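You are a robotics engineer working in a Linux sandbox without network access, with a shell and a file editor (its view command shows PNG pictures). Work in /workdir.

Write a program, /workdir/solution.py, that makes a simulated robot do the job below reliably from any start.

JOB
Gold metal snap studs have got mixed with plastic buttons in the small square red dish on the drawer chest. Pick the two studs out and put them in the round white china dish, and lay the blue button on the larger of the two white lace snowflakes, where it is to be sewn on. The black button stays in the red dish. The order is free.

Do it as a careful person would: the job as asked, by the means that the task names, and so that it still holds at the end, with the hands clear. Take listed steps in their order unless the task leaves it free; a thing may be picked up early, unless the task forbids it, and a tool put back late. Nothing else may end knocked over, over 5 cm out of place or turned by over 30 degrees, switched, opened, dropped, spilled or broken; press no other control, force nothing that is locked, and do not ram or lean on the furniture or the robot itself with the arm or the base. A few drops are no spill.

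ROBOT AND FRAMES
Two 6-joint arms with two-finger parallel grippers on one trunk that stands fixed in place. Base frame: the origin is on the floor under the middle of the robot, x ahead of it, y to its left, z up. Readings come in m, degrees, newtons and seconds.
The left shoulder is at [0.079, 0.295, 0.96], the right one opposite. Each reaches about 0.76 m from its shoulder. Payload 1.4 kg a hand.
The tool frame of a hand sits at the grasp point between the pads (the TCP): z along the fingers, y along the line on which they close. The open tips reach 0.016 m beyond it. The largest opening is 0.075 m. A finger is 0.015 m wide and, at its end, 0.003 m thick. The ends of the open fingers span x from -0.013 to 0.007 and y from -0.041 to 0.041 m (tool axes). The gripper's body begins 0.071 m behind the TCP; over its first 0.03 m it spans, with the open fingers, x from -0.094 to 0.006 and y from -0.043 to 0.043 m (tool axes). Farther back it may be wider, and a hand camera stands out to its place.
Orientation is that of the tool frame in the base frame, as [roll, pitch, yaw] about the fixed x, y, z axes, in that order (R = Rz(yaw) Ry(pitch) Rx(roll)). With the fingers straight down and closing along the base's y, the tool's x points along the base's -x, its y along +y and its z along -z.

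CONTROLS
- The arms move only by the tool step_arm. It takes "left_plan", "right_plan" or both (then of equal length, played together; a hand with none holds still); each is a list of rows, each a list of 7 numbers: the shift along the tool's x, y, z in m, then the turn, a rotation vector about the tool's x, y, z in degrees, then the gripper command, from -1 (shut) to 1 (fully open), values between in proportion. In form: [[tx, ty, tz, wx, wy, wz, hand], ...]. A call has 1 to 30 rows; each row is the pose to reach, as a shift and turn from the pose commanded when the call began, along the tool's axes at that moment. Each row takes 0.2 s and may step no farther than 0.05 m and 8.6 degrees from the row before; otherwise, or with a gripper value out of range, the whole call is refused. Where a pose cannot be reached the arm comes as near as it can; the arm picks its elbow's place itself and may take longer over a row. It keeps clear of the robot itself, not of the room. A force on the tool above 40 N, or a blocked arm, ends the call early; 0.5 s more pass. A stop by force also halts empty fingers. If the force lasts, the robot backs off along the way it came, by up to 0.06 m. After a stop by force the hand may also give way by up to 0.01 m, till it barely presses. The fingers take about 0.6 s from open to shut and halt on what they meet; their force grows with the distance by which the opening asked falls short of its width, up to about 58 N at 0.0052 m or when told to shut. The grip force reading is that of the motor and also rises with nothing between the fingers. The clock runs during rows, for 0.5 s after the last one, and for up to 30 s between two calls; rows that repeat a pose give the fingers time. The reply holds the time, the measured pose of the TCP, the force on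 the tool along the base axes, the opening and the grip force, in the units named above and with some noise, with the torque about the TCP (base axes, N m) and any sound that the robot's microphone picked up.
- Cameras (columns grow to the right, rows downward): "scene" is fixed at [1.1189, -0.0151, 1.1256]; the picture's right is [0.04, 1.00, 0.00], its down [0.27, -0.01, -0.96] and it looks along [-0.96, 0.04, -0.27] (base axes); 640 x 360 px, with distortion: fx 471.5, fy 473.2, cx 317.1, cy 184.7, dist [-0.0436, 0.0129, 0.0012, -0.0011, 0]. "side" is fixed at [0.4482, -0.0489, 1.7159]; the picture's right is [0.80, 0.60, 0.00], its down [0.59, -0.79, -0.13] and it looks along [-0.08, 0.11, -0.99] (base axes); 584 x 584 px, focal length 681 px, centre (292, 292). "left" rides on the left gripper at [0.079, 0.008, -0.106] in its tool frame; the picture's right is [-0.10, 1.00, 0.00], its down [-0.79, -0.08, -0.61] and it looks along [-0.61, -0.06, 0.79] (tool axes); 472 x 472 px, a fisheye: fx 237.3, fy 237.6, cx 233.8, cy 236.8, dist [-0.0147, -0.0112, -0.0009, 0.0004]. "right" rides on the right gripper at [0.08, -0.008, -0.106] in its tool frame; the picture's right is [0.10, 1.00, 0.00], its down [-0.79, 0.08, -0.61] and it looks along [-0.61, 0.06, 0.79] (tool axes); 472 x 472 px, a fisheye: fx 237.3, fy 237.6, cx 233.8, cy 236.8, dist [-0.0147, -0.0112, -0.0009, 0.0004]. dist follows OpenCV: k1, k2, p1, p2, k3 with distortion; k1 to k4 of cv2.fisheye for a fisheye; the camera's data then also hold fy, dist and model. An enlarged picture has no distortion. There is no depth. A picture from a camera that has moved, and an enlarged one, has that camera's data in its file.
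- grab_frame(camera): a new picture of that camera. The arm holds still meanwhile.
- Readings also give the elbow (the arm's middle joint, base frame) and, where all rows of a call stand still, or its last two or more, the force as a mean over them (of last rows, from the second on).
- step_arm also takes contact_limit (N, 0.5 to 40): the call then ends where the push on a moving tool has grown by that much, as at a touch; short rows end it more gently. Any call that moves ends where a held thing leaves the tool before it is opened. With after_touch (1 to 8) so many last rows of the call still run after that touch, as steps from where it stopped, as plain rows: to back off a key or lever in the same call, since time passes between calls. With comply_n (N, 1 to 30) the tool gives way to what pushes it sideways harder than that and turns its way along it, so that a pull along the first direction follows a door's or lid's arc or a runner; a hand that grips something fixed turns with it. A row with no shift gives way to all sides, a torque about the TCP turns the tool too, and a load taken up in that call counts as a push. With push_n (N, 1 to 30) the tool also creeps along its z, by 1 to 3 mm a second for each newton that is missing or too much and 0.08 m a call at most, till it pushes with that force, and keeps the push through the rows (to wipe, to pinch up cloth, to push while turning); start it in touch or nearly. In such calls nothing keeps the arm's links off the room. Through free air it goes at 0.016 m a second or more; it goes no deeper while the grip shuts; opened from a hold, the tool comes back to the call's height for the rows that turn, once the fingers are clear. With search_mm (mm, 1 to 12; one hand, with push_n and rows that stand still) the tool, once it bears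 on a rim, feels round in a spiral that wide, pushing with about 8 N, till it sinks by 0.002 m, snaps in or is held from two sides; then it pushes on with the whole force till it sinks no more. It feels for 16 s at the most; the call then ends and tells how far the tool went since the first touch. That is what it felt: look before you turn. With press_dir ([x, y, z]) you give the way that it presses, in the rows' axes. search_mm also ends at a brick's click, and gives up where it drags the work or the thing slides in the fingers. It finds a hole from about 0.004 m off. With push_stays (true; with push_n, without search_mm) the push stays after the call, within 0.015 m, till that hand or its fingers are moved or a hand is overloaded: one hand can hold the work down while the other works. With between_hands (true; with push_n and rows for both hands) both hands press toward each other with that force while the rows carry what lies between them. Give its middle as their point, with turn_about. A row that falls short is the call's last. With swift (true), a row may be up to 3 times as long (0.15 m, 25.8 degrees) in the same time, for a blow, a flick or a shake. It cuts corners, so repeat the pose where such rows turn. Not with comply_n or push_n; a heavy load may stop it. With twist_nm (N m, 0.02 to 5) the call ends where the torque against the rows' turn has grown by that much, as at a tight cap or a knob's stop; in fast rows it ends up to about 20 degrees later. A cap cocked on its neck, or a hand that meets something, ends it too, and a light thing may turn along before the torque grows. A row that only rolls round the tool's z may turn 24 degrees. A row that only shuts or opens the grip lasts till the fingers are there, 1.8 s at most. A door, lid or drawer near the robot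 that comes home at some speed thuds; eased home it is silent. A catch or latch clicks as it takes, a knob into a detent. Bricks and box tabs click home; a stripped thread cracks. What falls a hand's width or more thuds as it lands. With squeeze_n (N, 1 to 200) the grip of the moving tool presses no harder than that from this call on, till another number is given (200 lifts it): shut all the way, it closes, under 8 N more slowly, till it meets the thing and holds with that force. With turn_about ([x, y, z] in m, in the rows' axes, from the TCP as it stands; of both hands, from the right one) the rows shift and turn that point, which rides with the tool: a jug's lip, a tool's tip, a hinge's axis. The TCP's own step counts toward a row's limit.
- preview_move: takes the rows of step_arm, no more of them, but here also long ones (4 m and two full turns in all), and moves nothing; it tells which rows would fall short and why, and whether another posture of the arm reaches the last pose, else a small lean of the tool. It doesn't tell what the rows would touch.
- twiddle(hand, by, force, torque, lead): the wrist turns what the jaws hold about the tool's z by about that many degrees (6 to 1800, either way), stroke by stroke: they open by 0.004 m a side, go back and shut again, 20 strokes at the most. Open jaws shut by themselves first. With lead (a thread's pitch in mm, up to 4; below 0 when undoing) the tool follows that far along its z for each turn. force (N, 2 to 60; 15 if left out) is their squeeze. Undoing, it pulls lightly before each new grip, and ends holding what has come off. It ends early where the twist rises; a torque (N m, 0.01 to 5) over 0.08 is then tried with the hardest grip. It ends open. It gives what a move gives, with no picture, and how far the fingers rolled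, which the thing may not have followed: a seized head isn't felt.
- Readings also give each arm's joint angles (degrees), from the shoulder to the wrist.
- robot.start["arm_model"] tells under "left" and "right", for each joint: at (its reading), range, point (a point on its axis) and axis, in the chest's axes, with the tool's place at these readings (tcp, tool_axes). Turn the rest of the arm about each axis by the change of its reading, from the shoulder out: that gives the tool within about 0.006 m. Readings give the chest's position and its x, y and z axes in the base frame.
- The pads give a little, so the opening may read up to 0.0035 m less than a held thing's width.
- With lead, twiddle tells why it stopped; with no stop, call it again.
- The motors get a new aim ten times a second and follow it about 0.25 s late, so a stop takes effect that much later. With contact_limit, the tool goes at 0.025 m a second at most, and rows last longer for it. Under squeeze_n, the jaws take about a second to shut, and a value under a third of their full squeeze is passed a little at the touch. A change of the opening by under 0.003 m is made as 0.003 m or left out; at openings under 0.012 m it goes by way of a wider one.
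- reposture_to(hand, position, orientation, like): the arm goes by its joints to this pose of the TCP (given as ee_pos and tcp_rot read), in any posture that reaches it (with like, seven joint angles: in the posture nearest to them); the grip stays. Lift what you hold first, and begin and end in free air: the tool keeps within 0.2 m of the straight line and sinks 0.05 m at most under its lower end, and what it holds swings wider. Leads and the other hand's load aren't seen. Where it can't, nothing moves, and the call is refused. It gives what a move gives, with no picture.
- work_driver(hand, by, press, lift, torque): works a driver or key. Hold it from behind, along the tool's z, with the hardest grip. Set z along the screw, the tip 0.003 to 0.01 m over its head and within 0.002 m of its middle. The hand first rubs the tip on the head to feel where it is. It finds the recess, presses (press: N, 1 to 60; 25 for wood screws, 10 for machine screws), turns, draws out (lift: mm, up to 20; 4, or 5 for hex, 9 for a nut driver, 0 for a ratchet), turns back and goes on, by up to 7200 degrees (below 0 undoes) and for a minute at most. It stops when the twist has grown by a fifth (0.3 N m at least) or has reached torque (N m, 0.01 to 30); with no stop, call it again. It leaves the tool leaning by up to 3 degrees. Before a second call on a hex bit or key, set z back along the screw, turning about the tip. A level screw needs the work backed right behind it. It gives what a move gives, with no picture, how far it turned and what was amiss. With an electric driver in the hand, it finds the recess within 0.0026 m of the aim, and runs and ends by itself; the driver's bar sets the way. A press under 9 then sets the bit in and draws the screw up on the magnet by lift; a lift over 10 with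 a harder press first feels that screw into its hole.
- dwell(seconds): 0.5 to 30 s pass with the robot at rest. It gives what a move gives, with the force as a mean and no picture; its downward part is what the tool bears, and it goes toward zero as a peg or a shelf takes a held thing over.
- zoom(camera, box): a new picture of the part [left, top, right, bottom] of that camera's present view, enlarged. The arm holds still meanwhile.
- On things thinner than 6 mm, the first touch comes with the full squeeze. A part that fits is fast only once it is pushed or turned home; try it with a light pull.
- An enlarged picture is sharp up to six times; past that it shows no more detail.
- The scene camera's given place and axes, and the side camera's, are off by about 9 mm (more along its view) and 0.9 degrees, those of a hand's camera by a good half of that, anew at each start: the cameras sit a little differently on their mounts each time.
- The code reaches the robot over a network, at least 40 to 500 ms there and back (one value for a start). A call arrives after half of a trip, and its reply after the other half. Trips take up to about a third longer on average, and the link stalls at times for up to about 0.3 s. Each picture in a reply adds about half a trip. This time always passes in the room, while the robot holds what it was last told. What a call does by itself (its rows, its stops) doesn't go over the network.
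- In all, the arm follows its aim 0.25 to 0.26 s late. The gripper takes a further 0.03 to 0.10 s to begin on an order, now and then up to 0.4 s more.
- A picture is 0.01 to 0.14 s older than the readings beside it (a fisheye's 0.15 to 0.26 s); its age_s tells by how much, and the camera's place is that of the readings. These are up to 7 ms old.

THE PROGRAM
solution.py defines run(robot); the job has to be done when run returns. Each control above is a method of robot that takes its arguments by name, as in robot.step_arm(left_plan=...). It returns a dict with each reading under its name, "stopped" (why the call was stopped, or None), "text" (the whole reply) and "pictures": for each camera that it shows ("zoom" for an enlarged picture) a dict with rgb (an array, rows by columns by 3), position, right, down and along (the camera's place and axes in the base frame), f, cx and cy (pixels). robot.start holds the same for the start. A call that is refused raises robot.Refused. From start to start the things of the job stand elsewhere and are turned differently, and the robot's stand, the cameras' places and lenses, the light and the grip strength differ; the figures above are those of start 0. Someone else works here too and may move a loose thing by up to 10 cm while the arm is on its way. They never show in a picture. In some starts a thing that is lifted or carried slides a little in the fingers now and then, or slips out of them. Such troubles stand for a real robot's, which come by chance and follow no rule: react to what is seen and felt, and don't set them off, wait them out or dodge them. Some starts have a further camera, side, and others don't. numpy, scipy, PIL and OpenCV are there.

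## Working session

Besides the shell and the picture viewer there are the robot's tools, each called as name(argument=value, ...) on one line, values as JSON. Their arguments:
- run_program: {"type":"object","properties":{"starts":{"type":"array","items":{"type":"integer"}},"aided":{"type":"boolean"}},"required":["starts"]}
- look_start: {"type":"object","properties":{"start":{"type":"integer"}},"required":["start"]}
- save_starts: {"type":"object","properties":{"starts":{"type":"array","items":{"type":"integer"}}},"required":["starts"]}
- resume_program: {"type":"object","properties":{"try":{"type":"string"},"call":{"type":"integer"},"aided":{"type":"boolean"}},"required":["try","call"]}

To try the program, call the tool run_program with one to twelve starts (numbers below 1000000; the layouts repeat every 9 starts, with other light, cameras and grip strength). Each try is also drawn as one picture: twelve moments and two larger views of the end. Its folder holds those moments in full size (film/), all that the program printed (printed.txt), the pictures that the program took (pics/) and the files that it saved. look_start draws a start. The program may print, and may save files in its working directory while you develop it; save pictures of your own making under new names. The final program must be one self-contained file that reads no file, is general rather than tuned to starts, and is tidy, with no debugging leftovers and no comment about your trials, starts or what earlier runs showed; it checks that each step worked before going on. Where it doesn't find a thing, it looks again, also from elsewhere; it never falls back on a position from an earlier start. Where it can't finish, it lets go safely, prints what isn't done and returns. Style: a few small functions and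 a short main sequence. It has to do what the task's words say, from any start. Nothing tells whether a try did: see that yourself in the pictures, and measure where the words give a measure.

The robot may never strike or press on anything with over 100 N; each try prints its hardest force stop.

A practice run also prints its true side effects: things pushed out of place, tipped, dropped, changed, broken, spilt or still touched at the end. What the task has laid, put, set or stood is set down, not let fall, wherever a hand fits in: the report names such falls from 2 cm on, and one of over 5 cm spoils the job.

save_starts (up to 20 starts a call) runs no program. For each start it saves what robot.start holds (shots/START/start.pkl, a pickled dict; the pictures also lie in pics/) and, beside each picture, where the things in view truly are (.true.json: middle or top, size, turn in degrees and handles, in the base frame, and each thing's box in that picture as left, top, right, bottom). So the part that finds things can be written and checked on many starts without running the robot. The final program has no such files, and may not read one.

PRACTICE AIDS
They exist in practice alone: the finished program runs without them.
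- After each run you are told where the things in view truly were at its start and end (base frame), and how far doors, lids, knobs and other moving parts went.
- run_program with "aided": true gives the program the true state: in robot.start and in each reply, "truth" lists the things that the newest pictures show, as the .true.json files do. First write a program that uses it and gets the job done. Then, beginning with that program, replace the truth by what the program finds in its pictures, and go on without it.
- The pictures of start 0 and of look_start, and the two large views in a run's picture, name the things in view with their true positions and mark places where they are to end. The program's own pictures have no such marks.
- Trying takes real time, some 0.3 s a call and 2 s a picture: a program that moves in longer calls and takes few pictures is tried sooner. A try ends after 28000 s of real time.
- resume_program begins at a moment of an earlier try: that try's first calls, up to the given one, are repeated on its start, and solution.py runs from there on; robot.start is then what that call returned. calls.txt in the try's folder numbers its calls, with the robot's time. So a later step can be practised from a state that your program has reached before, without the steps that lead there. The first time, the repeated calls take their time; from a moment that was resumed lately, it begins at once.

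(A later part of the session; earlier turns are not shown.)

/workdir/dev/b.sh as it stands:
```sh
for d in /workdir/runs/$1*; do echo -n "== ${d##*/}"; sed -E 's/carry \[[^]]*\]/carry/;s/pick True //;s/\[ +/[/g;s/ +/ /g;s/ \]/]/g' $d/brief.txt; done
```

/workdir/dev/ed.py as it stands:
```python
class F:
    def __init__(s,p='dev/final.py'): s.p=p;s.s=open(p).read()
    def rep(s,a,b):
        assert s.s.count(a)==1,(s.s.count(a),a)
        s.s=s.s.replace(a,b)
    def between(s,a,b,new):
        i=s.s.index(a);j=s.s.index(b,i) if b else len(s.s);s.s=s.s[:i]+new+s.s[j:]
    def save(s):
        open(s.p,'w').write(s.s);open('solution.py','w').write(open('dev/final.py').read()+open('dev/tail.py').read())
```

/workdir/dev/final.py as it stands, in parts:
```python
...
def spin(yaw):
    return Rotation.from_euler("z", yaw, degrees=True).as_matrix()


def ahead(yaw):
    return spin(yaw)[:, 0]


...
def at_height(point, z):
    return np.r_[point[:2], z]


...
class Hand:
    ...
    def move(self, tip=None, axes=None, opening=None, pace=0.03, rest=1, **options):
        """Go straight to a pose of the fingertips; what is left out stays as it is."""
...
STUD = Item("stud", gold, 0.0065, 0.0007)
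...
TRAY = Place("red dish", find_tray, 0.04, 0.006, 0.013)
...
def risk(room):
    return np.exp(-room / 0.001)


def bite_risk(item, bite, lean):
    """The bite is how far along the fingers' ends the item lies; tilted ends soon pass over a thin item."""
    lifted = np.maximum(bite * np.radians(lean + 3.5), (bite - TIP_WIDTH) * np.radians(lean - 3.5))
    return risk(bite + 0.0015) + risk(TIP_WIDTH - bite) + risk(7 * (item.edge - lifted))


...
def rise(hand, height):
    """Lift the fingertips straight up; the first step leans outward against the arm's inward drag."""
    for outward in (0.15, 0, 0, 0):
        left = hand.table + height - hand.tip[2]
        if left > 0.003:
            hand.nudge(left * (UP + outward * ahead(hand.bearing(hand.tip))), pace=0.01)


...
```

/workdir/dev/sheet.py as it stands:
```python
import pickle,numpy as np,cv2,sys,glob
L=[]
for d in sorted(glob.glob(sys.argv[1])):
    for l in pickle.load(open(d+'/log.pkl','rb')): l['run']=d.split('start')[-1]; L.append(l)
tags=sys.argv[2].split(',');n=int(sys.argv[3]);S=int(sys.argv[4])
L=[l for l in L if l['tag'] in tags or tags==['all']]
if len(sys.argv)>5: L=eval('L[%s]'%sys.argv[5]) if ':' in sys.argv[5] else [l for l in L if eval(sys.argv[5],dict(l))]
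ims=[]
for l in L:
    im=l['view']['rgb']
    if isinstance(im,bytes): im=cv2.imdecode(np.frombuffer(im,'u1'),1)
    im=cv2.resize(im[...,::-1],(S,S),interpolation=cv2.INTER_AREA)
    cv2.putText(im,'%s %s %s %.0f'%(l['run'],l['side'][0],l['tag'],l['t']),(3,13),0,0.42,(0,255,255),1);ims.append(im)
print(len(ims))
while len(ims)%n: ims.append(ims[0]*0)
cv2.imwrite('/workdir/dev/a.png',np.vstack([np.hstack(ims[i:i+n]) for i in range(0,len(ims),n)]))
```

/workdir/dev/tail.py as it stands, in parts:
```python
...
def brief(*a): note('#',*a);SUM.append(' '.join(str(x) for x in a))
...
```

```bash
cd /workdir && sh dev/b.sh 013 | sed -E 's/\|//g; s/ +/ /g; s/eye \[[^]]*\]//'
```

```text
== 013_start27
 right table 747 sag [1.2 3.9 -3.3]  n=0 
 t40 loose [430. 61.7 769.2] r0.2 yaw0 lean8 b1 op23 z767.5 shut g11.6 rel [0.6 0.6 0.7] g11.6 carry g11.6 rel z770.6 F1.3 n=1 
 t92 loose [429. 100.7 767.3] r0.2 yaw-100 lean4 b2 op22 z767.9 shut g11.6 rel [1. -1.9 0.7] g11.6 carry g11.6 rel z770.7 F1.8 n=2 
 left table 757 sag [-1. 0.8 1.3]  n=0 
 t180 loose [469.7 39.7 765.4] r0.1 yaw-60 lean2 b7 op29 z766.4 shut g20.8 rel [5.3 1.1 2.] g20.8 carry g20.8 rel z767.5 F1.5 n=1 n=1
== 013_start32
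 right table 748 sag [-1. 4.5 2.]  n=0 
 t45 loose [428.9 9. 769.9] r0.1 yaw0 lean4 b2 op22 z766.3 z766.1 shut g11.5 rel [-0.7 0. 0.7] g11.5 carry g11.5 rel z770.6 F4.8 n=1 
 t136 loose [430.1 48.5 766.3] r0.2 yaw-100 lean4 b2 op22 z769.2 z768.6 shut g11.8 rel [1.4 0.2 0.7] g11.8 carry g11.8 rel z771.0 F1.6 n=2 
 left table 765 sag [1.6 -2.5 -2.3]  n=0 
 t270 loose [468.9 -3.5 765.1] r0.2 yaw40 lean13 b3 op29 z764.9 shut g21.0 rel [2.2 -1.8 2.] g21.0 carry g21.0 rel z765.8 F1.4 n=1 n=1
== 013_start33
 right table 747 sag [1.1 2.7 -2.9]  n=0 
 t43 loose [436.1 9.3 769.] r0.1 yaw0 lean2 b3 op22 z766.4 shut g11.6 rel [3.7 0.5 0.7] g11.6 carry g11.6 rel z768.8 F2.2 n=1 
 t106 loose [438.9 45.8 766.3] r0.2 yaw-100 lean4 b2 op22 z767.9 shut g11.6 rel [0.5 -3.9 0.7] g11.6 carry g11.6 rel z769.9 F1.0 n=2 
 left table 756 sag [-0.1 0.1 -1.6]  n=0 
 t209 loose [469.2 -18.9 767.3] r0.3 yaw40 lean8 b4 op29 z766.3 shut g20.7 rel [2.2 -0.4 2.] g21.4 carry g20.7 rel z765.1 F-0.9 n=1 n=1
== 013_start34
 right table 748 sag [0.6 4.8 -0.2]  n=0 
 t42 loose [381.7 -42.9 768.4] r0.1 yaw0 lean4 b2 op22 z767.1 shut g0.0 rel [1.8 -0.2 0.7] g21.9 n=0 
 t83 loose [384.4 -10.4 768.4] r0.2 yaw-40 lean2 b3 op21 z767.0 shut g11.6 rel [3.8 1.6 0.7] g11.6 carry g11.6 rel z769.5 F0.9 n=1 
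 t140 loose [373.4 -46.9 767.] UP r1.0 yaw-30 lean2 b0 op19 z766.2 shut g11.6 rel None g11.6 carry g11.6 rel z770.2 F0.7 n=2 
 left table 758 sag [1.2 -0.2 -0.6]  n=0 
 t231 loose [421.7 -66.6 763.7] r0.3 yaw-50 lean8 b4 op28 z764.8 shut g20.8 rel [1.4 2.5 2.] g20.8 carry g20.8 rel z764.2 F2.0 n=1 n=1
== 013_start35
 right table 748 sag [1. 3.8 -2.9]  n=0 
 t44 loose [433.5 -47.4 765.4] r0.1 yaw0 lean4 b2 op22 z764.4 shut g11.6 rel [1.5 0. 0.7] g11.6 carry g11.6 rel z769.3 F4.0 n=1 
 t110 loose [433.5 -8.4 764.6] r0.2 yaw-40 lean2 b3 op22 z764.3 shut g11.7 rel [2.5 0.2 0.7] g11.7 carry g11.7 rel z768.7 F4.2 n=2 
 left table 756 sag [-1.9 1.9 -0.8]  n=0 
 t211 loose [469.3 -73.3 771.6] r0.3 yaw-50 lean18 b3 op28 z771.2 shut g20.7 rel [3.5 2. 2.] g20.7 STOP 244.7 carry stopped in row 5 (left hand): the held thing left [467.8 66.3 791.5] LOST 244.7 carry carry None g0.0 n=0 
 t262 loose [470.7 23.7 771.7] r0.1 yaw90 lean2 b4 op31 z763.2 shut g21.1 rel [10.7 0. 2.] g21.1 carry g21.1 rel z771.7 F0.4 n=1 n=1
== 013_start36
 right table 749 sag [1.8 4.1 -1.4]  n=0 
 t41 loose [429.6 98.2 769.8] r0.2 yaw-90 lean4 b2 op22 z768.1 shut g11.9 rel [2.8 0.9 0.7] g11.9 carry g11.9 rel z772.1 F1.0 n=1 
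 t103 loose [432.1 65.7 768.4] r0.2 yaw0 lean8 b1 op23 z767.4 z768.0 shut g11.6 rel [-0.1 0.5 0.7] g11.6 carry g11.6 rel z771.2 F1.1 n=2 
 left table 758 sag [-0.7 1.2 1.7]  n=0 
 t214 loose [477.8 36.2 763.3] r0.3 yaw30 lean8 b5 op28 z766.2 shut g21.1 rel [3.4 -2.4 2.] g21.1 carry g21.1 rel z767.4 F1.9 n=1 n=1
```

```bash
cd /workdir && cp dev/final.py dev/final_v10.py; python dev/sheet.py 'runs/013_*' touch 7 220; grep -B14 -A9 'shut g0.0' runs/013_start34/notes.txt | cut -c1-130 | sed -E 's/ +/ /g' | grep -v '^#' | head -16; grep -B12 -A12 'shut g20.7' runs/013_start35/notes.txt | cut -c1-130 | sed -E 's/ +/ /g' | grep '^l'
```

```text
20
r 60.5 lower want [ 0.2 -0.6 -3. ] moved [ 0.8 0.4 -2.5] at [380.3 -45.1 776. ] F [-0.3, -1.3, 2.0] gap 0.0219 
 meas 2.46 [381.4 -45.9 769.1] rel [ 0.3 -1.3 -6.8]
r 61.9 lower want [-0.5 -1. -3. ] moved [-1.3 -1.1 -4. ] at [379. -46.2 772. ] F [-2.7, -0.9, 2.2] gap 0.0219 
 meas 2.41 [381.6 -45.9 769.1] rel [ 2.2 -1.4 -2.9]
r 63.3 lower want [ 0.4 -0.4 -3. ] moved [ 0.3 0.4 -2.6] at [379.3 -45.8 769.4] F [-1.0, -0.5, 1.0] gap 0.0219 
 meas 2.32 [381.6 -45.7 769.1] rel [ 1.9 -1.4 -0.3]
r 64.7 lower want [ 0.3 -0.5 -3. ] moved [ 0.8 -0.9 -1.9] at [380.1 -46.7 767.5] F [-1.2, -0.9, 2.7] gap 0.0219 
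 meas 2.33 [381.1 -46.2 769.1] rel [ 1.1 -0.2 1.6]
r 66.1 lower want [-0.5 -0.2 -3. ] moved [-0.1 0.2 -0.3] at [380. -46.5 767.2] F [-3.6, -2.4, 3.0] gap 0.0219 
 meas 2.30 [380.9 -46.2 769.1] rel [ 0.9 -0.3 1.9]
r 67.5 lower want [ 0. 0. -3.] moved [-0.1 -0.1 -0.1] at [379.9 -46.6 767.1] F [-3.0, -1.6, 4.3] gap 0.0219 
 meas 2.30 [381.4 -45.7 767.8] rel [ 1.8 -0.2 0.7]
r 70.5 pick want [0. 0. 0.] moved [-0.6 1.5 0. ] at [379.2 -45.1 767.1] F [-0.5, -0.8, 4.1] gap 0.0 
r 72.5 pick want [0. 0. 0.] moved [-0.8 -0.2 1.2] at [378.5 -45.3 768.3] F [-1.0, -0.7, 1.3] gap 0.0219 
r 74.0 rise want [ 2.6 2.1 22.1] moved [ 1.4 -1.3 4.8] at [379.9 -46.7 773.1] F [5.3, 4.4, -2.1] gap 0.0219 
r 75.2 rise want [ 0. 0. 17.3] moved [-0.1 -0.4 16.6] at [379.8 -47.1 789.7] F [0.7, 1.7, -2.0] gap 0.0219 
l 227.5 lower want [ 0.3 1. -3. ] moved [ 0.4 -0.2 -2. ] at [463.7 -66.3 779.9] F [-1.4, 1.1, 1.4] gap 0.0279 
l 229.0 lower want [ 0.2 1.1 -3. ] moved [ 0.3 2.2 -4.3] at [464.1 -64.2 775.6] F [-3.4, 2.0, 0.7] gap 0.0279 
l 230.6 lower want [-0.2 -0.2 -3. ] moved [-0.7 0.8 -3.9] at [463.4 -63.4 771.7] F [-6.2, 5.8, 1.1] gap 0.0279 
l 232.1 lower want [ 0.4 -0.4 -3. ] moved [ 0.1 -0.2 -0.1] at [463.5 -63.6 771.6] F [-6.1, 5.3, 1.7] gap 0.0279 
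l 233.7 lower want [ 0. 0. -3.] moved [ 0.5 -0.4 -0.4] at [464. -64. 771.2] F [-4.1, 2.7, 1.7] gap 0.0279 
l 236.5 pick want [0. 0. 0.] moved [ 2.5 -1.9 0.5] at [466.5 -65.9 771.7] F [-1.9, 1.0, 1.7] gap 0.0207 
l 238.1 rise want [ 2.5 -2.2 22. ] moved [-2.1 2.4 1.9] at [464.4 -63.5 773.6] F [5.9, -6.6, -1.0] gap 0.0207 
l 239.6 rise want [ 0. 0. 20.1] moved [-0.4 0.7 18.8] at [464. -62.8 792.4] F [0.0, 0.2, -1.5] gap 0.0207 
l 241.3 carry want [ 2.6 65.1 -0.7] moved [ 2.5 62.6 2.7] at [466.4 -0.2 795. ] F [4.7, -4.4, -0.2] gap 0.0207 
l 244.7 carry want [ 2.7 66.3 -3.4] moved [ 1.4 66.5 -3.6] at [467.8 66.3 791.5] F [-0.7, -0.5, -0.1] gap 0.0 stopped in row 5 (l
l 246.8 rise want [ 2.6 -1.5 19.6] moved [ 1.3 -1.1 13. ] at [469.2 65.1 804.5] F [-0.8, 0.7, -1.2] gap 0.0 
l 248.0 rise want [0. 0. 6.6] moved [-2.7 1.9 4.2] at [466.5 67. 808.7] F [0.1, 0.4, -2.3] gap 0.0 
```

View /workdir/dev/a.png

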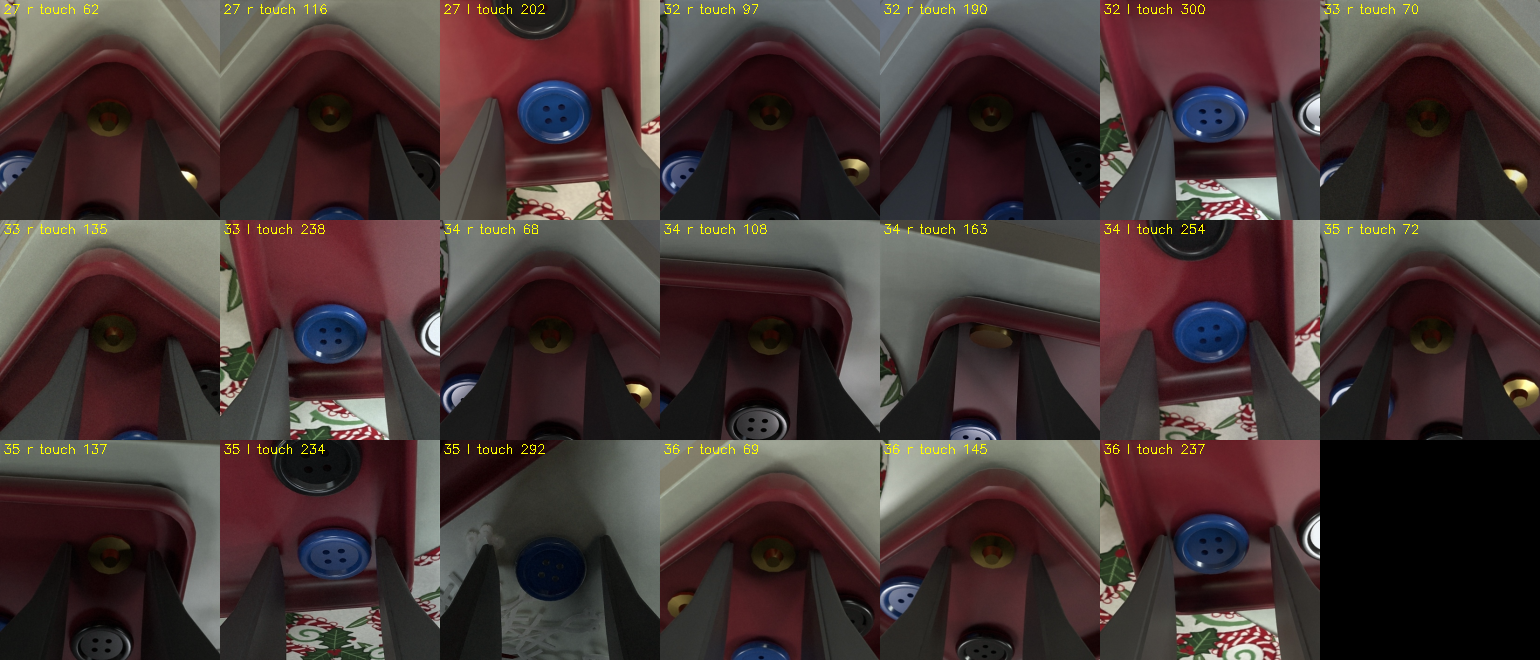

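```bash
cd /workdir && python - <<'E'
import sys;sys.path.insert(0,'dev')
from ed import F
f=F()
f.rep("slack > max(0.0055, 1.2 * drop)","slack > max(0.007, 1.2 * drop)")
f.rep('''            settled = bite_risk(item, (centre - hand.tip) @ ahead(grasp.yaw), grasp.lean) < allowed
''','''            bite, aside, _ = (centre - hand.tip) @ spin(grasp.yaw)
            settled = bite_risk(item, bite, grasp.lean) + risk(grasp.opening / 2 - item.radius - abs(aside)) < allowed
''')
f.rep("(0.5, 1, np.inf)","(0.6, 1.2, np.inf)")
f.save()
E
cat > dev/stress.py <<'E'

# ---- stress harness: own drops and wrong memories
_carry,_fetch,STATE=carry,fetch,{}
def _rng(hand): return STATE.setdefault('rng',np.random.default_rng(int(abs(sum(hand.robot.start['left_wrist_force'])*10)+hand.lens['f']*100)))
def carry(hand,item,goal,offset):
    rng=_rng(hand);n=STATE[hand.side]=STATE.get(hand.side,0)+1
    if hand.holds and n in ((1,3) if item is STUD else (1,)):
        u=rng.uniform(0,0.62 if item is STUD else 0.8);rise(hand,max(goal.rim,TRAY.rim)+0.013)
        hand.move(hand.tip+u*at_height(hand.known[goal].centre-hand.tip,0),pace=0.02)
        hand.move(opening=0.03,rest=2);SUM.pop();hand.move(opening=0,rest=3);brief('DROP %.2f'%u)
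        return None
    if n==2:
        k=hand.known[goal];hand.known[goal]=k._replace(centre=k.centre+rng.uniform(0.05,0.1)*ahead(rng.uniform(0,360)));brief('SHIFT',(hand.known[goal].centre-k.centre)*1000)
    return _carry(hand,item,goal,offset)
E
cat dev/final.py dev/tail.py dev/stress.py > solution.py
cat > dev/b.sh <<'E'
for d in /workdir/runs/$1*; do echo -n "== ${d##*/}"; sed -E 's/carry \[[^]]*\]/carry/;s/\[ +/[/g;s/\|//g;s/eye \[[^]]*\]//;s/stopped in row [0-9]+ \([a-z]+ hand\): the held thing left \[[^]]*\]//g;s/ +/ /g;s/ \]/]/g;s/z7([0-9][0-9])/z\1/g' $d/brief.txt; done
E
```

```text
(no output)
```

run_program(starts=[37,38,39,40,45,43], aided=true)

```text
start 37: the program ran to its end; ended at 660 s after 563 calls; force stops 0; side effects: stud was dropped, not set down; snap stud was let fall 6 cm into its place; picture: runs/014_start37/film.png
truly, at the start (base frame, m): snap stud middle [0.432, 0.028, 0.767], turned -90.0 degrees; bead dish middle [0.46, -0.198, 0.78], turned 158.0 degrees; snap stud middle [0.432, -0.008, 0.767], turned -90.0 degrees; button middle [0.468, -0.008, 0.767], turned -90.0 degrees; large lace snowflake middle [0.47, 0.191, 0.763], turned -78.0 degrees; stud dish middle [0.45, 0.01, 0.767], turned -90.0 degrees; button middle [0.468, 0.028, 0.766], turned -90.0 degrees; christmas stocking middle [0.55, -0.061, 0.762], its own corners [[0.562, 0.169, 0.763], [0.431, -0.216, 0.762], [0.731, -0.004, 0.763], [0.643, 0.124, 0.764]], 100% lying open; small lace snowflake middle [0.516, 0.096, 0.763], turned -85.0 degrees; top chest drawer middle [0.568, 0.03, 0.684], slid to 0.0 (shut 0.0, open 0.344); lace bowl middle [0.68, -0.191, 0.778], turned -78.0 degrees
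truly, at the end (base frame, m): snap stud middle [0.462, -0.086, 0.764], turned 60.0 degrees; bead dish middle [0.46, -0.197, 0.78], turned 158.0 degrees; snap stud middle [0.455, -0.199, 0.771], turned -116.0 degrees; button middle [0.479, 0.189, 0.767], turned -103.0 degrees; large lace snowflake middle [0.473, 0.189, 0.763], turned -85.0 degrees; small lace snowflake middle [0.514, 0.102, 0.763], turned -72.0 degrees; lace house middle [0.574, -0.493, 0.813], turned -57.0 degrees; button middle [0.47, 0.028, 0.766], turned -89.0 degrees; stud dish middle [0.454, 0.011, 0.767], turned -90.0 degrees; table runner middle [0.493, -0.555, 0.746], its own corners [[0.04, -0.378, 0.746], [0.04, -0.74, 0.746], [0.946, -0.74, 0.746], [0.946, -0.362, 0.746]], 100% lying open; christmas stocking middle [0.55, -0.061, 0.762], its own corners [[0.562, 0.169, 0.763], [0.431, -0.216, 0.762], [0.731, -0.004, 0.763], [0.643, 0.124, 0.764]], 100% lying open; lace card middle [0.698, -0.464, 0.819], turned -90.0 degrees; lace bowl middle [0.68, -0.191, 0.778], turned -78.0 degrees
truly, parts that move: top chest drawer slides from 0 (shut) to 344 (open) mm: 0 at the start, 0 to 0 on the way, 0 at the end; second chest drawer slides from 0 (shut) to 344 (open) mm: 0 at the start, 0 to 0 on the way, 0 at the end; third chest drawer slides from 0 (shut) to 344 (open) mm: 0 at the start, 0 to 0 on the way, 0 at the end; fourth chest drawer slides from 0 (shut) to 344 (open) mm: 0 at the start, 0 to 0 on the way, 0 at the end
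Not done: a stud is not to be seen at the white dish.

start 38: the program ran to its end; ended at 504 s after 404 calls; force stops 0; side effects: none; picture: runs/014_start38/film.png
truly, at the start (base frame, m): snap stud middle [0.382, 0.028, 0.767], turned -90.0 degrees; bead dish middle [0.408, -0.201, 0.78], turned 67.0 degrees; snap stud middle [0.382, -0.008, 0.767], turned -90.0 degrees; button middle [0.418, -0.008, 0.767], turned -90.0 degrees; large lace snowflake middle [0.42, 0.191, 0.763], turned -78.0 degrees; button middle [0.418, 0.028, 0.766], turned -90.0 degrees; stud dish middle [0.4, 0.01, 0.767], turned -90.0 degrees; small lace snowflake middle [0.466, 0.095, 0.763], turned -85.0 degrees; christmas stocking middle [0.5, -0.061, 0.762], its own corners [[0.512, 0.169, 0.763], [0.381, -0.214, 0.763], [0.681, -0.004, 0.763], [0.593, 0.124, 0.764]], 100% lying open; top chest drawer middle [0.518, 0.03, 0.684], slid to 0.0 (shut 0.0, open 0.344); lace bowl middle [0.63, -0.191, 0.778], turned -78.0 degrees; tumbler ruler middle [0.683, 0.151, 0.859], turned -62.0 degrees; quilted placemat middle [0.63, 0.127, 0.761], its own corners [[0.422, 0.275, 0.762], [0.564, -0.104, 0.762], [0.849, -0.018, 0.762], [0.694, 0.36, 0.762]], 100% lying open; wrought easel middle [0.697, 0.154, 0.887], turned -62.0 degrees
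truly, at the end (base frame, m): snap stud middle [0.403, -0.201, 0.771], turned 114.0 degrees; bead dish middle [0.409, -0.199, 0.78], turned 67.0 degrees; snap stud middle [0.419, -0.207, 0.771], turned -154.0 degrees; button middle [0.425, 0.188, 0.767], turned -95.0 degrees; large lace snowflake middle [0.42, 0.188, 0.763], turned -71.0 degrees; small lace snowflake middle [0.466, 0.098, 0.763], turned -74.0 degrees; lace house middle [0.524, -0.493, 0.813], turned -57.0 degrees; button middle [0.421, 0.04, 0.766], turned -92.0 degrees; stud dish middle [0.405, 0.024, 0.766], turned -95.0 degrees; table runner middle [0.443, -0.555, 0.746], its own corners [[-0.01, -0.377, 0.746], [-0.01, -0.74, 0.746], [0.896, -0.74, 0.746], [0.896, -0.362, 0.746]], 100% lying open; christmas stocking middle [0.5, -0.06, 0.762], its own corners [[0.513, 0.169, 0.763], [0.382, -0.213, 0.763], [0.681, -0.004, 0.763], [0.593, 0.124, 0.764]], 100% lying open; lace card middle [0.648, -0.464, 0.819], turned -90.0 degrees; lace bowl middle [0.63, -0.191, 0.778], turned -78.0 degrees; tumbler ruler middle [0.683, 0.151, 0.859], turned -62.0 degrees; quilted placemat middle [0.63, 0.127, 0.761], its own corners [[0.422, 0.275, 0.762], [0.564, -0.104, 0.762], [0.849, -0.018, 0.762], [0.694, 0.36, 0.762]], 100% lying open; wrought easel middle [0.697, 0.154, 0.887], turned -62.0 degrees
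truly, parts that move: top chest drawer slides from 0 (shut) to 344 (open) mm: 0 at the start, 0 to 0 on the way, 0 at the end; second chest drawer slides from 0 (shut) to 344 (open) mm: 0 at the start, 0 to 0 on the way, 0 at the end; third chest drawer slides from 0 (shut) to 344 (open) mm: 0 at the start, 0 to 0 on the way, 0 at the end

start 39: the program ran to its end; ended at 513 s after 463 calls; force stops 0; side effects: none; picture: runs/014_start39/film.png
truly, at the start (base frame, m): snap stud middle [0.432, 0.028, 0.767], turned -90.0 degrees; bead dish middle [0.448, -0.206, 0.78], turned -4.0 degrees; snap stud middle [0.432, -0.008, 0.767], turned -90.0 degrees; button middle [0.468, -0.008, 0.767], turned -90.0 degrees; large lace snowflake middle [0.47, 0.191, 0.763], turned -78.0 degrees; stud dish middle [0.45, 0.01, 0.767], turned -90.0 degrees; button middle [0.468, 0.028, 0.766], turned -90.0 degrees; small lace snowflake middle [0.516, 0.095, 0.763], turned -85.0 degrees; christmas stocking middle [0.55, -0.06, 0.762], its own corners [[0.562, 0.169, 0.763], [0.434, -0.212, 0.761], [0.731, -0.004, 0.763], [0.643, 0.124, 0.764]], 100% lying open
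truly, at the end (base frame, m): snap stud middle [0.441, -0.208, 0.771], turned -64.0 degrees; bead dish middle [0.448, -0.206, 0.78], turned -5.0 degrees; snap stud middle [0.461, -0.2, 0.771], turned -103.0 degrees; button middle [0.475, 0.191, 0.767], turned -84.0 degrees; large lace snowflake middle [0.47, 0.191, 0.763], turned -78.0 degrees; small lace snowflake middle [0.519, 0.098, 0.763], turned -83.0 degrees; button middle [0.478, 0.033, 0.766], turned -91.0 degrees; stud dish middle [0.456, 0.021, 0.767], turned -95.0 degrees; lace house middle [0.574, -0.493, 0.813], turned -57.0 degrees; table runner middle [0.493, -0.555, 0.746], its own corners [[0.04, -0.378, 0.746], [0.04, -0.74, 0.746], [0.946, -0.74, 0.746], [0.946, -0.362, 0.746]], 100% lying open; christmas stocking middle [0.55, -0.06, 0.762], its own corners [[0.563, 0.169, 0.763], [0.434, -0.211, 0.761], [0.731, -0.004, 0.763], [0.643, 0.124, 0.764]], 100% lying open; lace card middle [0.698, -0.464, 0.819], turned -90.0 degrees; lace bowl middle [0.68, -0.191, 0.778], turned -78.0 degrees
truly, parts that move: top chest drawer slides from 0 (shut) to 344 (open) mm: 0 at the start, 0 to 0 on the way, 0 at the end; second chest drawer slides from 0 (shut) to 344 (open) mm: 0 at the start, 0 to 0 on the way, 0 at the end; third chest drawer slides from 0 (shut) to 344 (open) mm: 0 at the start, 0 to 0 on the way, 0 at the end; fourth chest drawer slides from 0 (shut) to 344 (open) mm: 0 at the start, 0 to 0 on the way, 0 at the end

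start 40: the program ran to its end; ended at 821 s after 616 calls; force stops 0; side effects: stud on the floor; picture: runs/014_start40/film.png
truly, at the start (base frame, m): snap stud middle [0.432, -0.022, 0.767], turned -90.0 degrees; bead dish middle [0.473, -0.259, 0.78], turned -176.0 degrees; snap stud middle [0.432, -0.058, 0.767], turned -90.0 degrees; button middle [0.468, -0.058, 0.767], turned -90.0 degrees; large lace snowflake middle [0.47, 0.141, 0.763], turned -78.0 degrees; stud dish middle [0.45, -0.04, 0.767], turned -90.0 degrees; button middle [0.468, -0.022, 0.766], turned -90.0 degrees; small lace snowflake middle [0.516, 0.045, 0.763], turned -85.0 degrees; christmas stocking middle [0.55, -0.111, 0.762], its own corners [[0.562, 0.119, 0.763], [0.431, -0.265, 0.763], [0.731, -0.054, 0.763], [0.643, 0.074, 0.764]], 100% lying open; lace bowl middle [0.68, -0.241, 0.778], turned -78.0 degrees; top chest drawer middle [0.568, -0.02, 0.684], slid to 0.0 (shut 0.0, open 0.344); lace house middle [0.574, -0.543, 0.813], turned -57.0 degrees
truly, at the end (base frame, m): snap stud middle [0.469, -0.257, 0.771], turned -82.0 degrees; bead dish middle [0.473, -0.257, 0.78], turned -177.0 degrees; snap stud middle [0.301, -0.146, 0.002], turned 136.0 degrees; button middle [0.455, 0.002, 0.771], turned 136.0 degrees; large lace snowflake middle [0.47, 0.141, 0.763], turned -78.0 degrees; stud dish middle [0.44, -0.051, 0.767], turned -101.0 degrees; button middle [0.464, -0.028, 0.77], turned -96.0 degrees; small lace snowflake middle [0.516, 0.045, 0.763], turned -85.0 degrees; christmas stocking middle [0.55, -0.11, 0.762], its own corners [[0.562, 0.119, 0.763], [0.431, -0.262, 0.763], [0.731, -0.054, 0.763], [0.643, 0.074, 0.764]],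 100% lying open; lace house middle [0.574, -0.543, 0.813], turned -57.0 degrees; table runner middle [0.493, -0.605, 0.746], its own corners [[0.04, -0.428, 0.746], [0.04, -0.79, 0.746], [0.946, -0.79, 0.746], [0.946, -0.412, 0.746]], 100% lying open; lace bowl middle [0.68, -0.241, 0.778], turned -78.0 degrees
truly, parts that move: top chest drawer slides from 0 (shut) to 344 (open) mm: 0 at the start, 0 to 0 on the way, 0 at the end; second chest drawer slides from 0 (shut) to 344 (open) mm: 0 at the start, 0 to 0 on the way, 0 at the end; third chest drawer slides from 0 (shut) to 344 (open) mm: 0 at the start, 0 to 0 on the way, 0 at the end; fourth chest drawer slides from 0 (shut) to 344 (open) mm: 0 at the start, 0 to 0 on the way, 0 at the end
Not done: a stud is not to be seen at the white dish.
Not done: a blue button is not to be seen at the large snowflake.

start 45: the program ran to its end; ended at 890 s after 771 calls; force stops 0; side effects: stud dish was pushed out of place; snap stud was let fall 4 cm into its place; picture: runs/014_start45/film.png
truly, at the start (base frame, m): snap stud middle [0.432, 0.078, 0.767], turned -90.0 degrees; bead dish middle [0.447, -0.167, 0.78], turned -96.0 degrees; snap stud middle [0.432, 0.042, 0.767], turned -90.0 degrees; button middle [0.468, 0.042, 0.767], turned -90.0 degrees; large lace snowflake middle [0.47, 0.241, 0.763], turned -78.0 degrees; button middle [0.468, 0.078, 0.766], turned -90.0 degrees; stud dish middle [0.45, 0.06, 0.767], turned -90.0 degrees; small lace snowflake middle [0.516, 0.145, 0.763], turned -85.0 degrees; christmas stocking middle [0.55, -0.011, 0.762], its own corners [[0.562, 0.219, 0.763], [0.433, -0.163, 0.761], [0.731, 0.046, 0.763], [0.643, 0.174, 0.764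]], 100% lying open; top chest drawer middle [0.568, 0.08, 0.684], slid to 0.0 (shut 0.0, open 0.344); tumbler ruler middle [0.733, 0.201, 0.859], turned -62.0 degrees; quilted placemat middle [0.68, 0.177, 0.761], its own corners [[0.472, 0.325, 0.762], [0.614, -0.054, 0.762], [0.899, 0.032, 0.762], [0.744, 0.41, 0.762]], 100% lying open; wrought easel middle [0.747, 0.204, 0.887], turned -62.0 degrees
truly, at the end (base frame, m): snap stud middle [0.467, 0.117, 0.766], turned -116.0 degrees; bead dish middle [0.445, -0.165, 0.78], turned -97.0 degrees; snap stud middle [0.439, -0.165, 0.77], turned -76.0 degrees; button middle [0.478, 0.247, 0.767], turned 26.0 degrees; large lace snowflake middle [0.473, 0.247, 0.764], turned -60.0 degrees; stud dish middle [0.473, 0.107, 0.766], turned -107.0 degrees; button middle [0.499, 0.119, 0.766], turned -106.0 degrees; small lace snowflake middle [0.547, 0.174, 0.764], turned -73.0 degrees; lace house middle [0.574, -0.443, 0.813], turned -57.0 degrees; table runner middle [0.493, -0.505, 0.746], its own corners [[0.04, -0.328, 0.746], [0.04, -0.69, 0.746], [0.946, -0.69, 0.746], [0.946, -0.312, 0.746]], 100% lying open; lace card middle [0.698, -0.414, 0.819], turned -90.0 degrees; christmas stocking middle [0.55, -0.01, 0.762], its own corners [[0.573, 0.226, 0.763], [0.432, -0.16, 0.761], [0.731, 0.046, 0.763], [0.642, 0.173, 0.769]], 100% lying open; tumbler ruler middle [0.733, 0.201, 0.859], turned -62.0 degrees
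truly, parts that move: top chest drawer slides from 0 (shut) to 344 (open) mm: 0 at the start, 0 to 0 on the way, 0 at the end; second chest drawer slides from 0 (shut) to 344 (open) mm: 0 at the start, 0 to 0 on the way, 0 at the end; third chest drawer slides from 0 (shut) to 344 (open) mm: 0 at the start, 0 to 0 on the way, 0 at the end
Not done: a stud is not to be seen at the white dish.

start 43: the program ran to its end; ended at 418 s after 313 calls; force stops 0; side effects: none; picture: runs/014_start43/film.png
truly, at the start (base frame, m): snap stud middle [0.382, -0.022, 0.767], turned -90.0 degrees; bead dish middle [0.412, -0.277, 0.779], turned 5.0 degrees; snap stud middle [0.382, -0.058, 0.767], turned -90.0 degrees; button middle [0.418, -0.058, 0.767], turned -90.0 degrees; large lace snowflake middle [0.42, 0.141, 0.763], turned -78.0 degrees; small lace snowflake middle [0.466, 0.045, 0.763], turned -85.0 degrees; button middle [0.418, -0.022, 0.766], turned -90.0 degrees; stud dish middle [0.4, -0.04, 0.767], turned -90.0 degrees; christmas stocking middle [0.5, -0.111, 0.762], its own corners [[0.512, 0.119, 0.763], [0.382, -0.266, 0.761], [0.681, -0.054, 0.763], [0.593, 0.074, 0.764]], 100% lying open; lace bowl middle [0.63, -0.241, 0.778], turned -78.0 degrees; tumbler ruler middle [0.683, 0.101, 0.859], turned -62.0 degrees; top chest drawer middle [0.518, -0.02, 0.684], slid to 0.0 (shut 0.0, open 0.344); quilted placemat middle [0.63, 0.077, 0.761], its own corners [[0.422, 0.225, 0.762], [0.564, -0.154, 0.762], [0.849, -0.068, 0.762], [0.694, 0.31, 0.762]], 100% lying open; wrought easel middle [0.697, 0.104, 0.887], turned -62.0 degrees; lace house middle [0.524, -0.543, 0.813], turned -57.0 degrees; lace card middle [0.648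, -0.514, 0.819], turned -90.0 degrees
truly, at the end (base frame, m): snap stud middle [0.414, -0.287, 0.77], turned -27.0 degrees; bead dish middle [0.412, -0.277, 0.779], turned 6.0 degrees; snap stud middle [0.396, -0.287, 0.77], turned -122.0 degrees; button middle [0.426, 0.138, 0.767], turned -89.0 degrees; large lace snowflake middle [0.419, 0.14, 0.763], turned -78.0 degrees; christmas stocking middle [0.5, -0.111, 0.762], its own corners [[0.512, 0.119, 0.763], [0.382, -0.266, 0.761], [0.681, -0.054, 0.763], [0.592, 0.074, 0.764]], 100% lying open; stud dish middle [0.407, -0.032, 0.767], turned -94.0 degrees; small lace snowflake middle [0.467, 0.047, 0.763], turned -87.0 degrees; button middle [0.428, -0.019, 0.766], turned -93.0 degrees; lace house middle [0.524, -0.543, 0.813], turned -57.0 degrees; lace bowl middle [0.63, -0.241, 0.778], turned -78.0 degrees; table runner middle [0.443, -0.605, 0.746], its own corners [[-0.01, -0.427, 0.746], [-0.01, -0.79, 0.746], [0.896, -0.79, 0.746], [0.896, -0.412, 0.746]], 100% lying open; lace card middle [0.648, -0.514, 0.819], turned -90.0 degrees; tumbler ruler middle [0.683, 0.101, 0.859], turned -62.0 degrees
truly, parts that move: top chest drawer slides from 0 (shut) to 344 (open) mm: 0 at the start, 0 to 0 on the way, 0 at the end; second chest drawer slides from 0 (shut) to 344 (open) mm: 0 at the start, 0 to 0 on the way, 0 at the end; third chest drawer slides from 0 (shut) to 344 (open) mm: 0 at the start, 0 to 0 on the way, 0 at the end; fourth chest drawer slides from 0 (shut) to 344 (open) mm: 0 at the start, 0 to 0 on the way, 0 at the end
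```

```bash
cd /workdir && sh dev/b.sh 014
```

```text
== 014_start37
 right table 754 sag [-1.1 1.7 -0.1] n=0 
 t36 loose [433.2 37.5 764.] r0.2 yaw-50 lean2 b3 op22 z66.6 z66.5 shut g11.7 rel [1.7 -1.3 0.7] g11.7 DROP 0.57 n=0 
 t93 loose [432.4 4.2 766.6] r0.1 yaw0 lean4 b2 op22 z65.3 shut g11.9 rel [0.8 0. 0.7] g11.9 SHIFT [-60.5 17.8 0.] carry g11.9 rel z68.5 F1.9 n=1 
 t151 loose [449.9 -88.9 765.4] r0.1 yaw20 lean2 b3 op23 z61.6 shut g3.7 rel [5.9 0.8 0.7] g3.7 DROP 0.09 n=1 
 t209 loose [546.7 149. 765.4] NOPLAN n=1 
 t228 loose [463.7 -79.5 765.4] UP r1.6 yaw30 lean18 b9 op23 gone rel None g23.5 n=1 
 t267 loose [548.3 148. 765.4] NOPLAN n=1 
 t301 loose [547.6 149.7 765.4] NOPLAN n=1 
 t319 loose [462.2 -81.7 765.4] UP r0.6 yaw20 lean18 b8 op23 gone rel None g22.8 n=1 
 t358 loose [547.8 217.7 765.4] NOPLAN n=1 
 t390 loose [546.9 151.2 765.4] NOPLAN n=1 
 t408 loose [461.5 -80.5 765.4] UP r0.7 yaw20 lean18 b8 op23 gone rel None g22.8 n=1 
 left table 763 sag [0.7 -2.1 -0.4] n=0 
 t451 loose [472.3 -9.5 763.3] r0.3 yaw-50 lean24 b3 op29 z63.7 z64.1 z64.0 shut g20.6 rel [-2.6 2.4 2.] g20.6 DROP 0.60 n=0 
 t527 loose [476. 110.8 764.2] r0.1 yaw-90 lean2 b4 op31 z60.1 shut g20.6 rel [6.9 -1.7 2.] g20.6 SHIFT [64.6 49.5 0.] carry None g20.6 rel z60.9 F2.8 PUTBACK n=0 
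 t612 loose [482. 109.6 764.2] r0.0 yaw30 lean2 b5 op31 z62.5 shut g21.1 rel [6. 0.9 2.] g21.1 carry g21.1 rel z64.2 F1.9 n=1 n=1
== 014_start38
 right table 752 sag [-2.1 2.6 4.8] n=0 
 t38 loose [378.8 39.4 763.6] r0.2 yaw-50 lean2 b3 op22 z66.7 shut g12.0 STOP 62.9 rise LOST 62.9 rise [381.4 36. 772.4] rel [0.5 0.6 0.7] g0.0 carry None g0.0 n=0 
 t73 loose [377.3 38.4 766.7] r0.1 yaw-30 lean2 b3 op23 z65.9 shut g11.6 rel [2.8 0.4 0.7] g8.0 SHIFT [30.3 -42.2 0.] carry g8.0 rel z68.2 F5.0 n=1 
 t133 loose [374.3 11.4 766.3] r0.3 yaw0 lean4 b1 op20 z65.1 shut g11.0 rel [2.9 -0.2 0.7] g11.0 DROP 0.08 n=1 
 t177 loose [379.5 55.4 765.2] r0.4 yaw-100 lean13 b1 op22 z67.8 z67.3 shut g11.8 rel [0.7 0.1 0.7] g8.0 carry g8.0 rel z68.1 F3.5 n=2 
 left table 756 sag [5.1 1.2 -6.1] n=0 
 t290 loose [413.2 -4.8 764.6] r0.3 yaw-60 lean8 b6 op29 z62.7 shut g20.6 rel [6.8 -0.4 2.] g20.6 DROP 0.62 n=0 
 t342 loose [421. 101.7 762.7] r0.1 yaw-80 lean2 b4 op31 z57.6 shut g20.8 rel [9.4 -2.3 2.] g20.8 SHIFT [18.6 83.6 0.] carry None g20.8 rel z58.1 F1.8 PUTBACK n=0 
 t451 loose [430.7 101.7 762.7] r0.0 yaw30 lean2 b5 op31 z64.6 shut g20.6 rel [3.1 -0.3 2.] g20.6 carry g20.6 rel z63.7 F3.0 n=1 n=1
== 014_start39
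 right table 756 sag [-0.4 1.5 1.4] n=0 
 t40 loose [432.8 35.8 761.9] r0.2 yaw-80 lean4 b2 op22 z65.4 z65.4 shut g11.7 rel [2. 1.5 0.7] g11.7 DROP 0.10 n=0 
 t98 loose [433.3 1.3 765.3] r0.2 yaw0 lean4 b1 op22 z64.6 shut g12.0 rel [0.2 -0.8 0.7] g12.0 SHIFT [23.4 92.5 0.] carry None g12.0 rel z65.2 F2.5 PUTBACK n=0 
 t190 loose [434. 3.3 764.8] r0.1 yaw-20 lean2 b3 op22 z64.5 shut g11.7 rel [-0.3 -0.7 0.7] g11.7 DROP 0.34 n=0 
 t231 loose [451.8 44.5 764.8] r1.1 yaw-50 lean30 b-0 op20 z71.1 z66.9 z66.4 shut g11.7 rel [-0.7 1.4 0.7] g11.7 carry g11.7 rel z67.8 F1.7 n=1 
 t323 loose [439.3 -68.5 766.3] r0.1 yaw-30 lean2 b3 op23 z61.9 shut g7.8 rel [7.1 1.3 0.7] g7.8 carry g7.8 rel z69.9 F2.1 n=2 
 left table 768 sag [1.3 -4.5 -2.] n=0 
 t400 loose [476.7 5.7 760.] r0.3 yaw-60 lean13 b4 op29 z63.6 z63.6 shut g20.8 rel [3.7 -0.2 2.] g20.8 DROP 0.56 n=0 
 t462 loose [470.1 107.1 764.2] r0.0 yaw0 lean2 b5 op31 z62.8 shut g20.8 rel [7. 0.1 2.] g20.8 SHIFT [-44.7 87.8 0.] carry g20.8 rel z65.5 F1.7 n=1 n=1
== 014_start40
 right table 756 sag [0. 0.2 2.] n=0 
 t42 loose [433.6 -52.9 762.7] r0.2 yaw10 lean4 b2 op23 z64.5 shut g11.7 rel [1.7 -0.6 0.7] g11.7 DROP 0.29 n=0 
 t86 loose [433.3 -17.2 764.5] r0.1 yaw-40 lean2 b3 op22 z64.3 shut g11.9 rel [2.1 0.6 0.7] g11.9 SHIFT [91.6 -16.5 0.] carry g11.9 rel z67.9 F2.4 n=1 
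 t156 loose [445.7 -108.8 764.2] r0.1 yaw-50 lean2 b3 op22 z61.2 shut g0.0 rel [3.7 0.1 0.7] g22.0 n=1 
 t217 loose None n=1 
 t247 loose None n=1 
 t275 loose None n=1 
 t303 loose None n=1 
 t331 loose None n=1 
 t359 loose None n=1 
 t387 loose None n=1 
 t416 loose None n=1 
 left table 762 sag [-0.2 -1.8 0.9] n=0 
 t454 loose [473.4 -60.5 762.6] r0.4 yaw-50 lean24 b3 op28 z65.7 z65.8 shut g20.9 rel [3. 2.1 2.] g20.9 DROP 0.26 n=0 
 t521 loose [473.2 -14. 765.5] r0.8 yaw-60 lean13 b1 op28 z64.4 shut g20.9 rel [1.2 0.1 2.] g20.9 SHIFT [38.9 -83.7 0.] carry None g20.9 rel z72.1 F6.5 PUTBACK n=0 
 t634 loose None n=0 
 t661 loose None n=0 
 t686 loose None n=0 
 t711 loose None n=0 
 t734 loose None n=0 
 t758 loose None n=0 
 t782 loose None n=0 
 t808 loose None n=0 n=1
== 014_start43
 right table 746 sag [0.4 4.2 -0.] n=0 
 t42 loose [381.7 -6.6 768.2] r0.2 yaw-50 lean2 b3 op22 z67.0 shut g11.9 rel [3.5 1.8 0.7] g11.9 DROP 0.20 n=0 
 t88 loose [382.2 -38.6 767.] r0.1 yaw0 lean4 b2 op22 z66.7 shut g11.9 rel [2.4 -1.8 0.7] g11.9 SHIFT [77.3 -2.1 0.] carry g11.9 rel z69.8 F1.2 n=1 
 t145 loose [403.7 0.4 766.9] r0.7 yaw-70 lean30 b-0 op21 z74.0 z71.6 shut g11.0 rel [-1.1 0.6 0.1] g11.0 DROP 0.55 n=1 
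 t214 loose [408.2 -146.8 771.8] r0.1 yaw20 lean2 b3 op23 z62.5 shut g3.5 rel [7. 0.5 0.7] g3.5 carry g3.5 rel z74.2 F1.5 n=2 
 left table 758 sag [0.8 0.1 -1.2] n=0 
 t306 loose [424.1 -61. 764.] r0.4 yaw-50 lean8 b6 op28 z64.0 shut g20.6 rel [4.4 2.7 2.] g20.6 DROP 0.66 n=0 
 t359 loose [424.8 65. 764.1] r0.0 yaw0 lean2 b5 op31 z60.7 shut g21.2 rel [3.7 -0.3 2.] g21.2 SHIFT [-21.1 46.2 0.] carry g21.2 rel z64.9 F2.1 n=1 n=1
== 014_start45
 right table 747 sag [1.5 4.2 -1.7] n=0 
 t41 loose [430.4 98.8 769.1] r0.2 yaw-90 lean4 b2 op23 z68.1 shut g11.7 rel [2.1 -0.4 0.7] g11.7 DROP 0.06 n=0 
 t89 loose [432.4 65.3 768.2] r0.2 yaw-40 lean4 b2 op22 z66.5 shut g11.9 rel [1. -0.3 0.7] g11.9 SHIFT [18.4 64.9 0.] carry g11.9 rel z70.2 F1.5 n=1 
 t149 loose [455.4 116.1 766.4] r7.1 yaw50 lean30 b-0 op19 z80.1 z79.2 z79.5 shut g0.0 rel [-1.2 0.3 -8.4] g19.0 n=1 
 t224 loose [456.2 127.6 766.4] r7.4 yaw40 lean30 b0 op23 z70.9 z75.7 shut g0.0 rel [-0.8 0.1 -4.6] g23.0 n=1 
 t288 loose [460.2 113.3 766.4] r2.7 yaw40 lean30 b1 op18 z82.6 z76.4 shut g0.0 rel [-0.6 -1.2 -5.3] g17.0 n=1 
 t348 loose [459.2 118.3 766.4] r1.3 yaw-50 lean30 b0 op19 z77.9 z83.0 z74.2 shut g0.0 rel [-2.6 0.6 -3.1] g19.0 n=1 
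 t420 loose [457.7 118.6 766.4] r2.5 yaw40 lean30 b1 op21 z80.2 z75.2 shut g0.0 rel [0.4 -1.3 -4.1] g21.0 n=1 
 t482 loose [455.4 117.3 766.4] r0.4 yaw30 lean30 b0 op23 z80.5 z77.2 shut g0.0 rel [-0.6 0.3 -6.1] g23.0 n=1 
 t540 loose [456.7 128.3 766.4] r0.5 yaw30 lean30 b0 op23 z79.2 z85.0 z75.1 shut g0.0 rel [0.8 -0.2 -4.] g23.0 n=1 
 t606 loose [463.2 137.6 766.4] r0.6 yaw30 lean24 b1 op23 z76.2 z73.6 z73.5 shut g0.0 rel [-0. -0. -2.4] g23.0 n=1 
 t679 loose [470.2 130.8 766.4] r0.4 yaw30 lean24 b0 op23 z76.9 z74.1 z75.2 shut g0.0 rel [-1.6 -0.1 -4.1] g23.0 n=1 
 left table 759 sag [-1.3 1.2 1.2] n=0 
 t786 loose [478.5 79.2 764.4] r0.1 yaw100 lean2 b5 op31 z64.5 shut g20.8 rel [5.1 2.4 2.] g20.7 DROP 0.35 n=0 
 t832 loose [457.2 110.7 764.4] r0.0 yaw10 lean2 b5 op31 z64.4 shut g21.0 rel [4.9 -0.1 2.] g21.0 SHIFT [-25.5 -56.8 0.] carry g21.0 rel z65.5 F0.6 n=1 n=1
```

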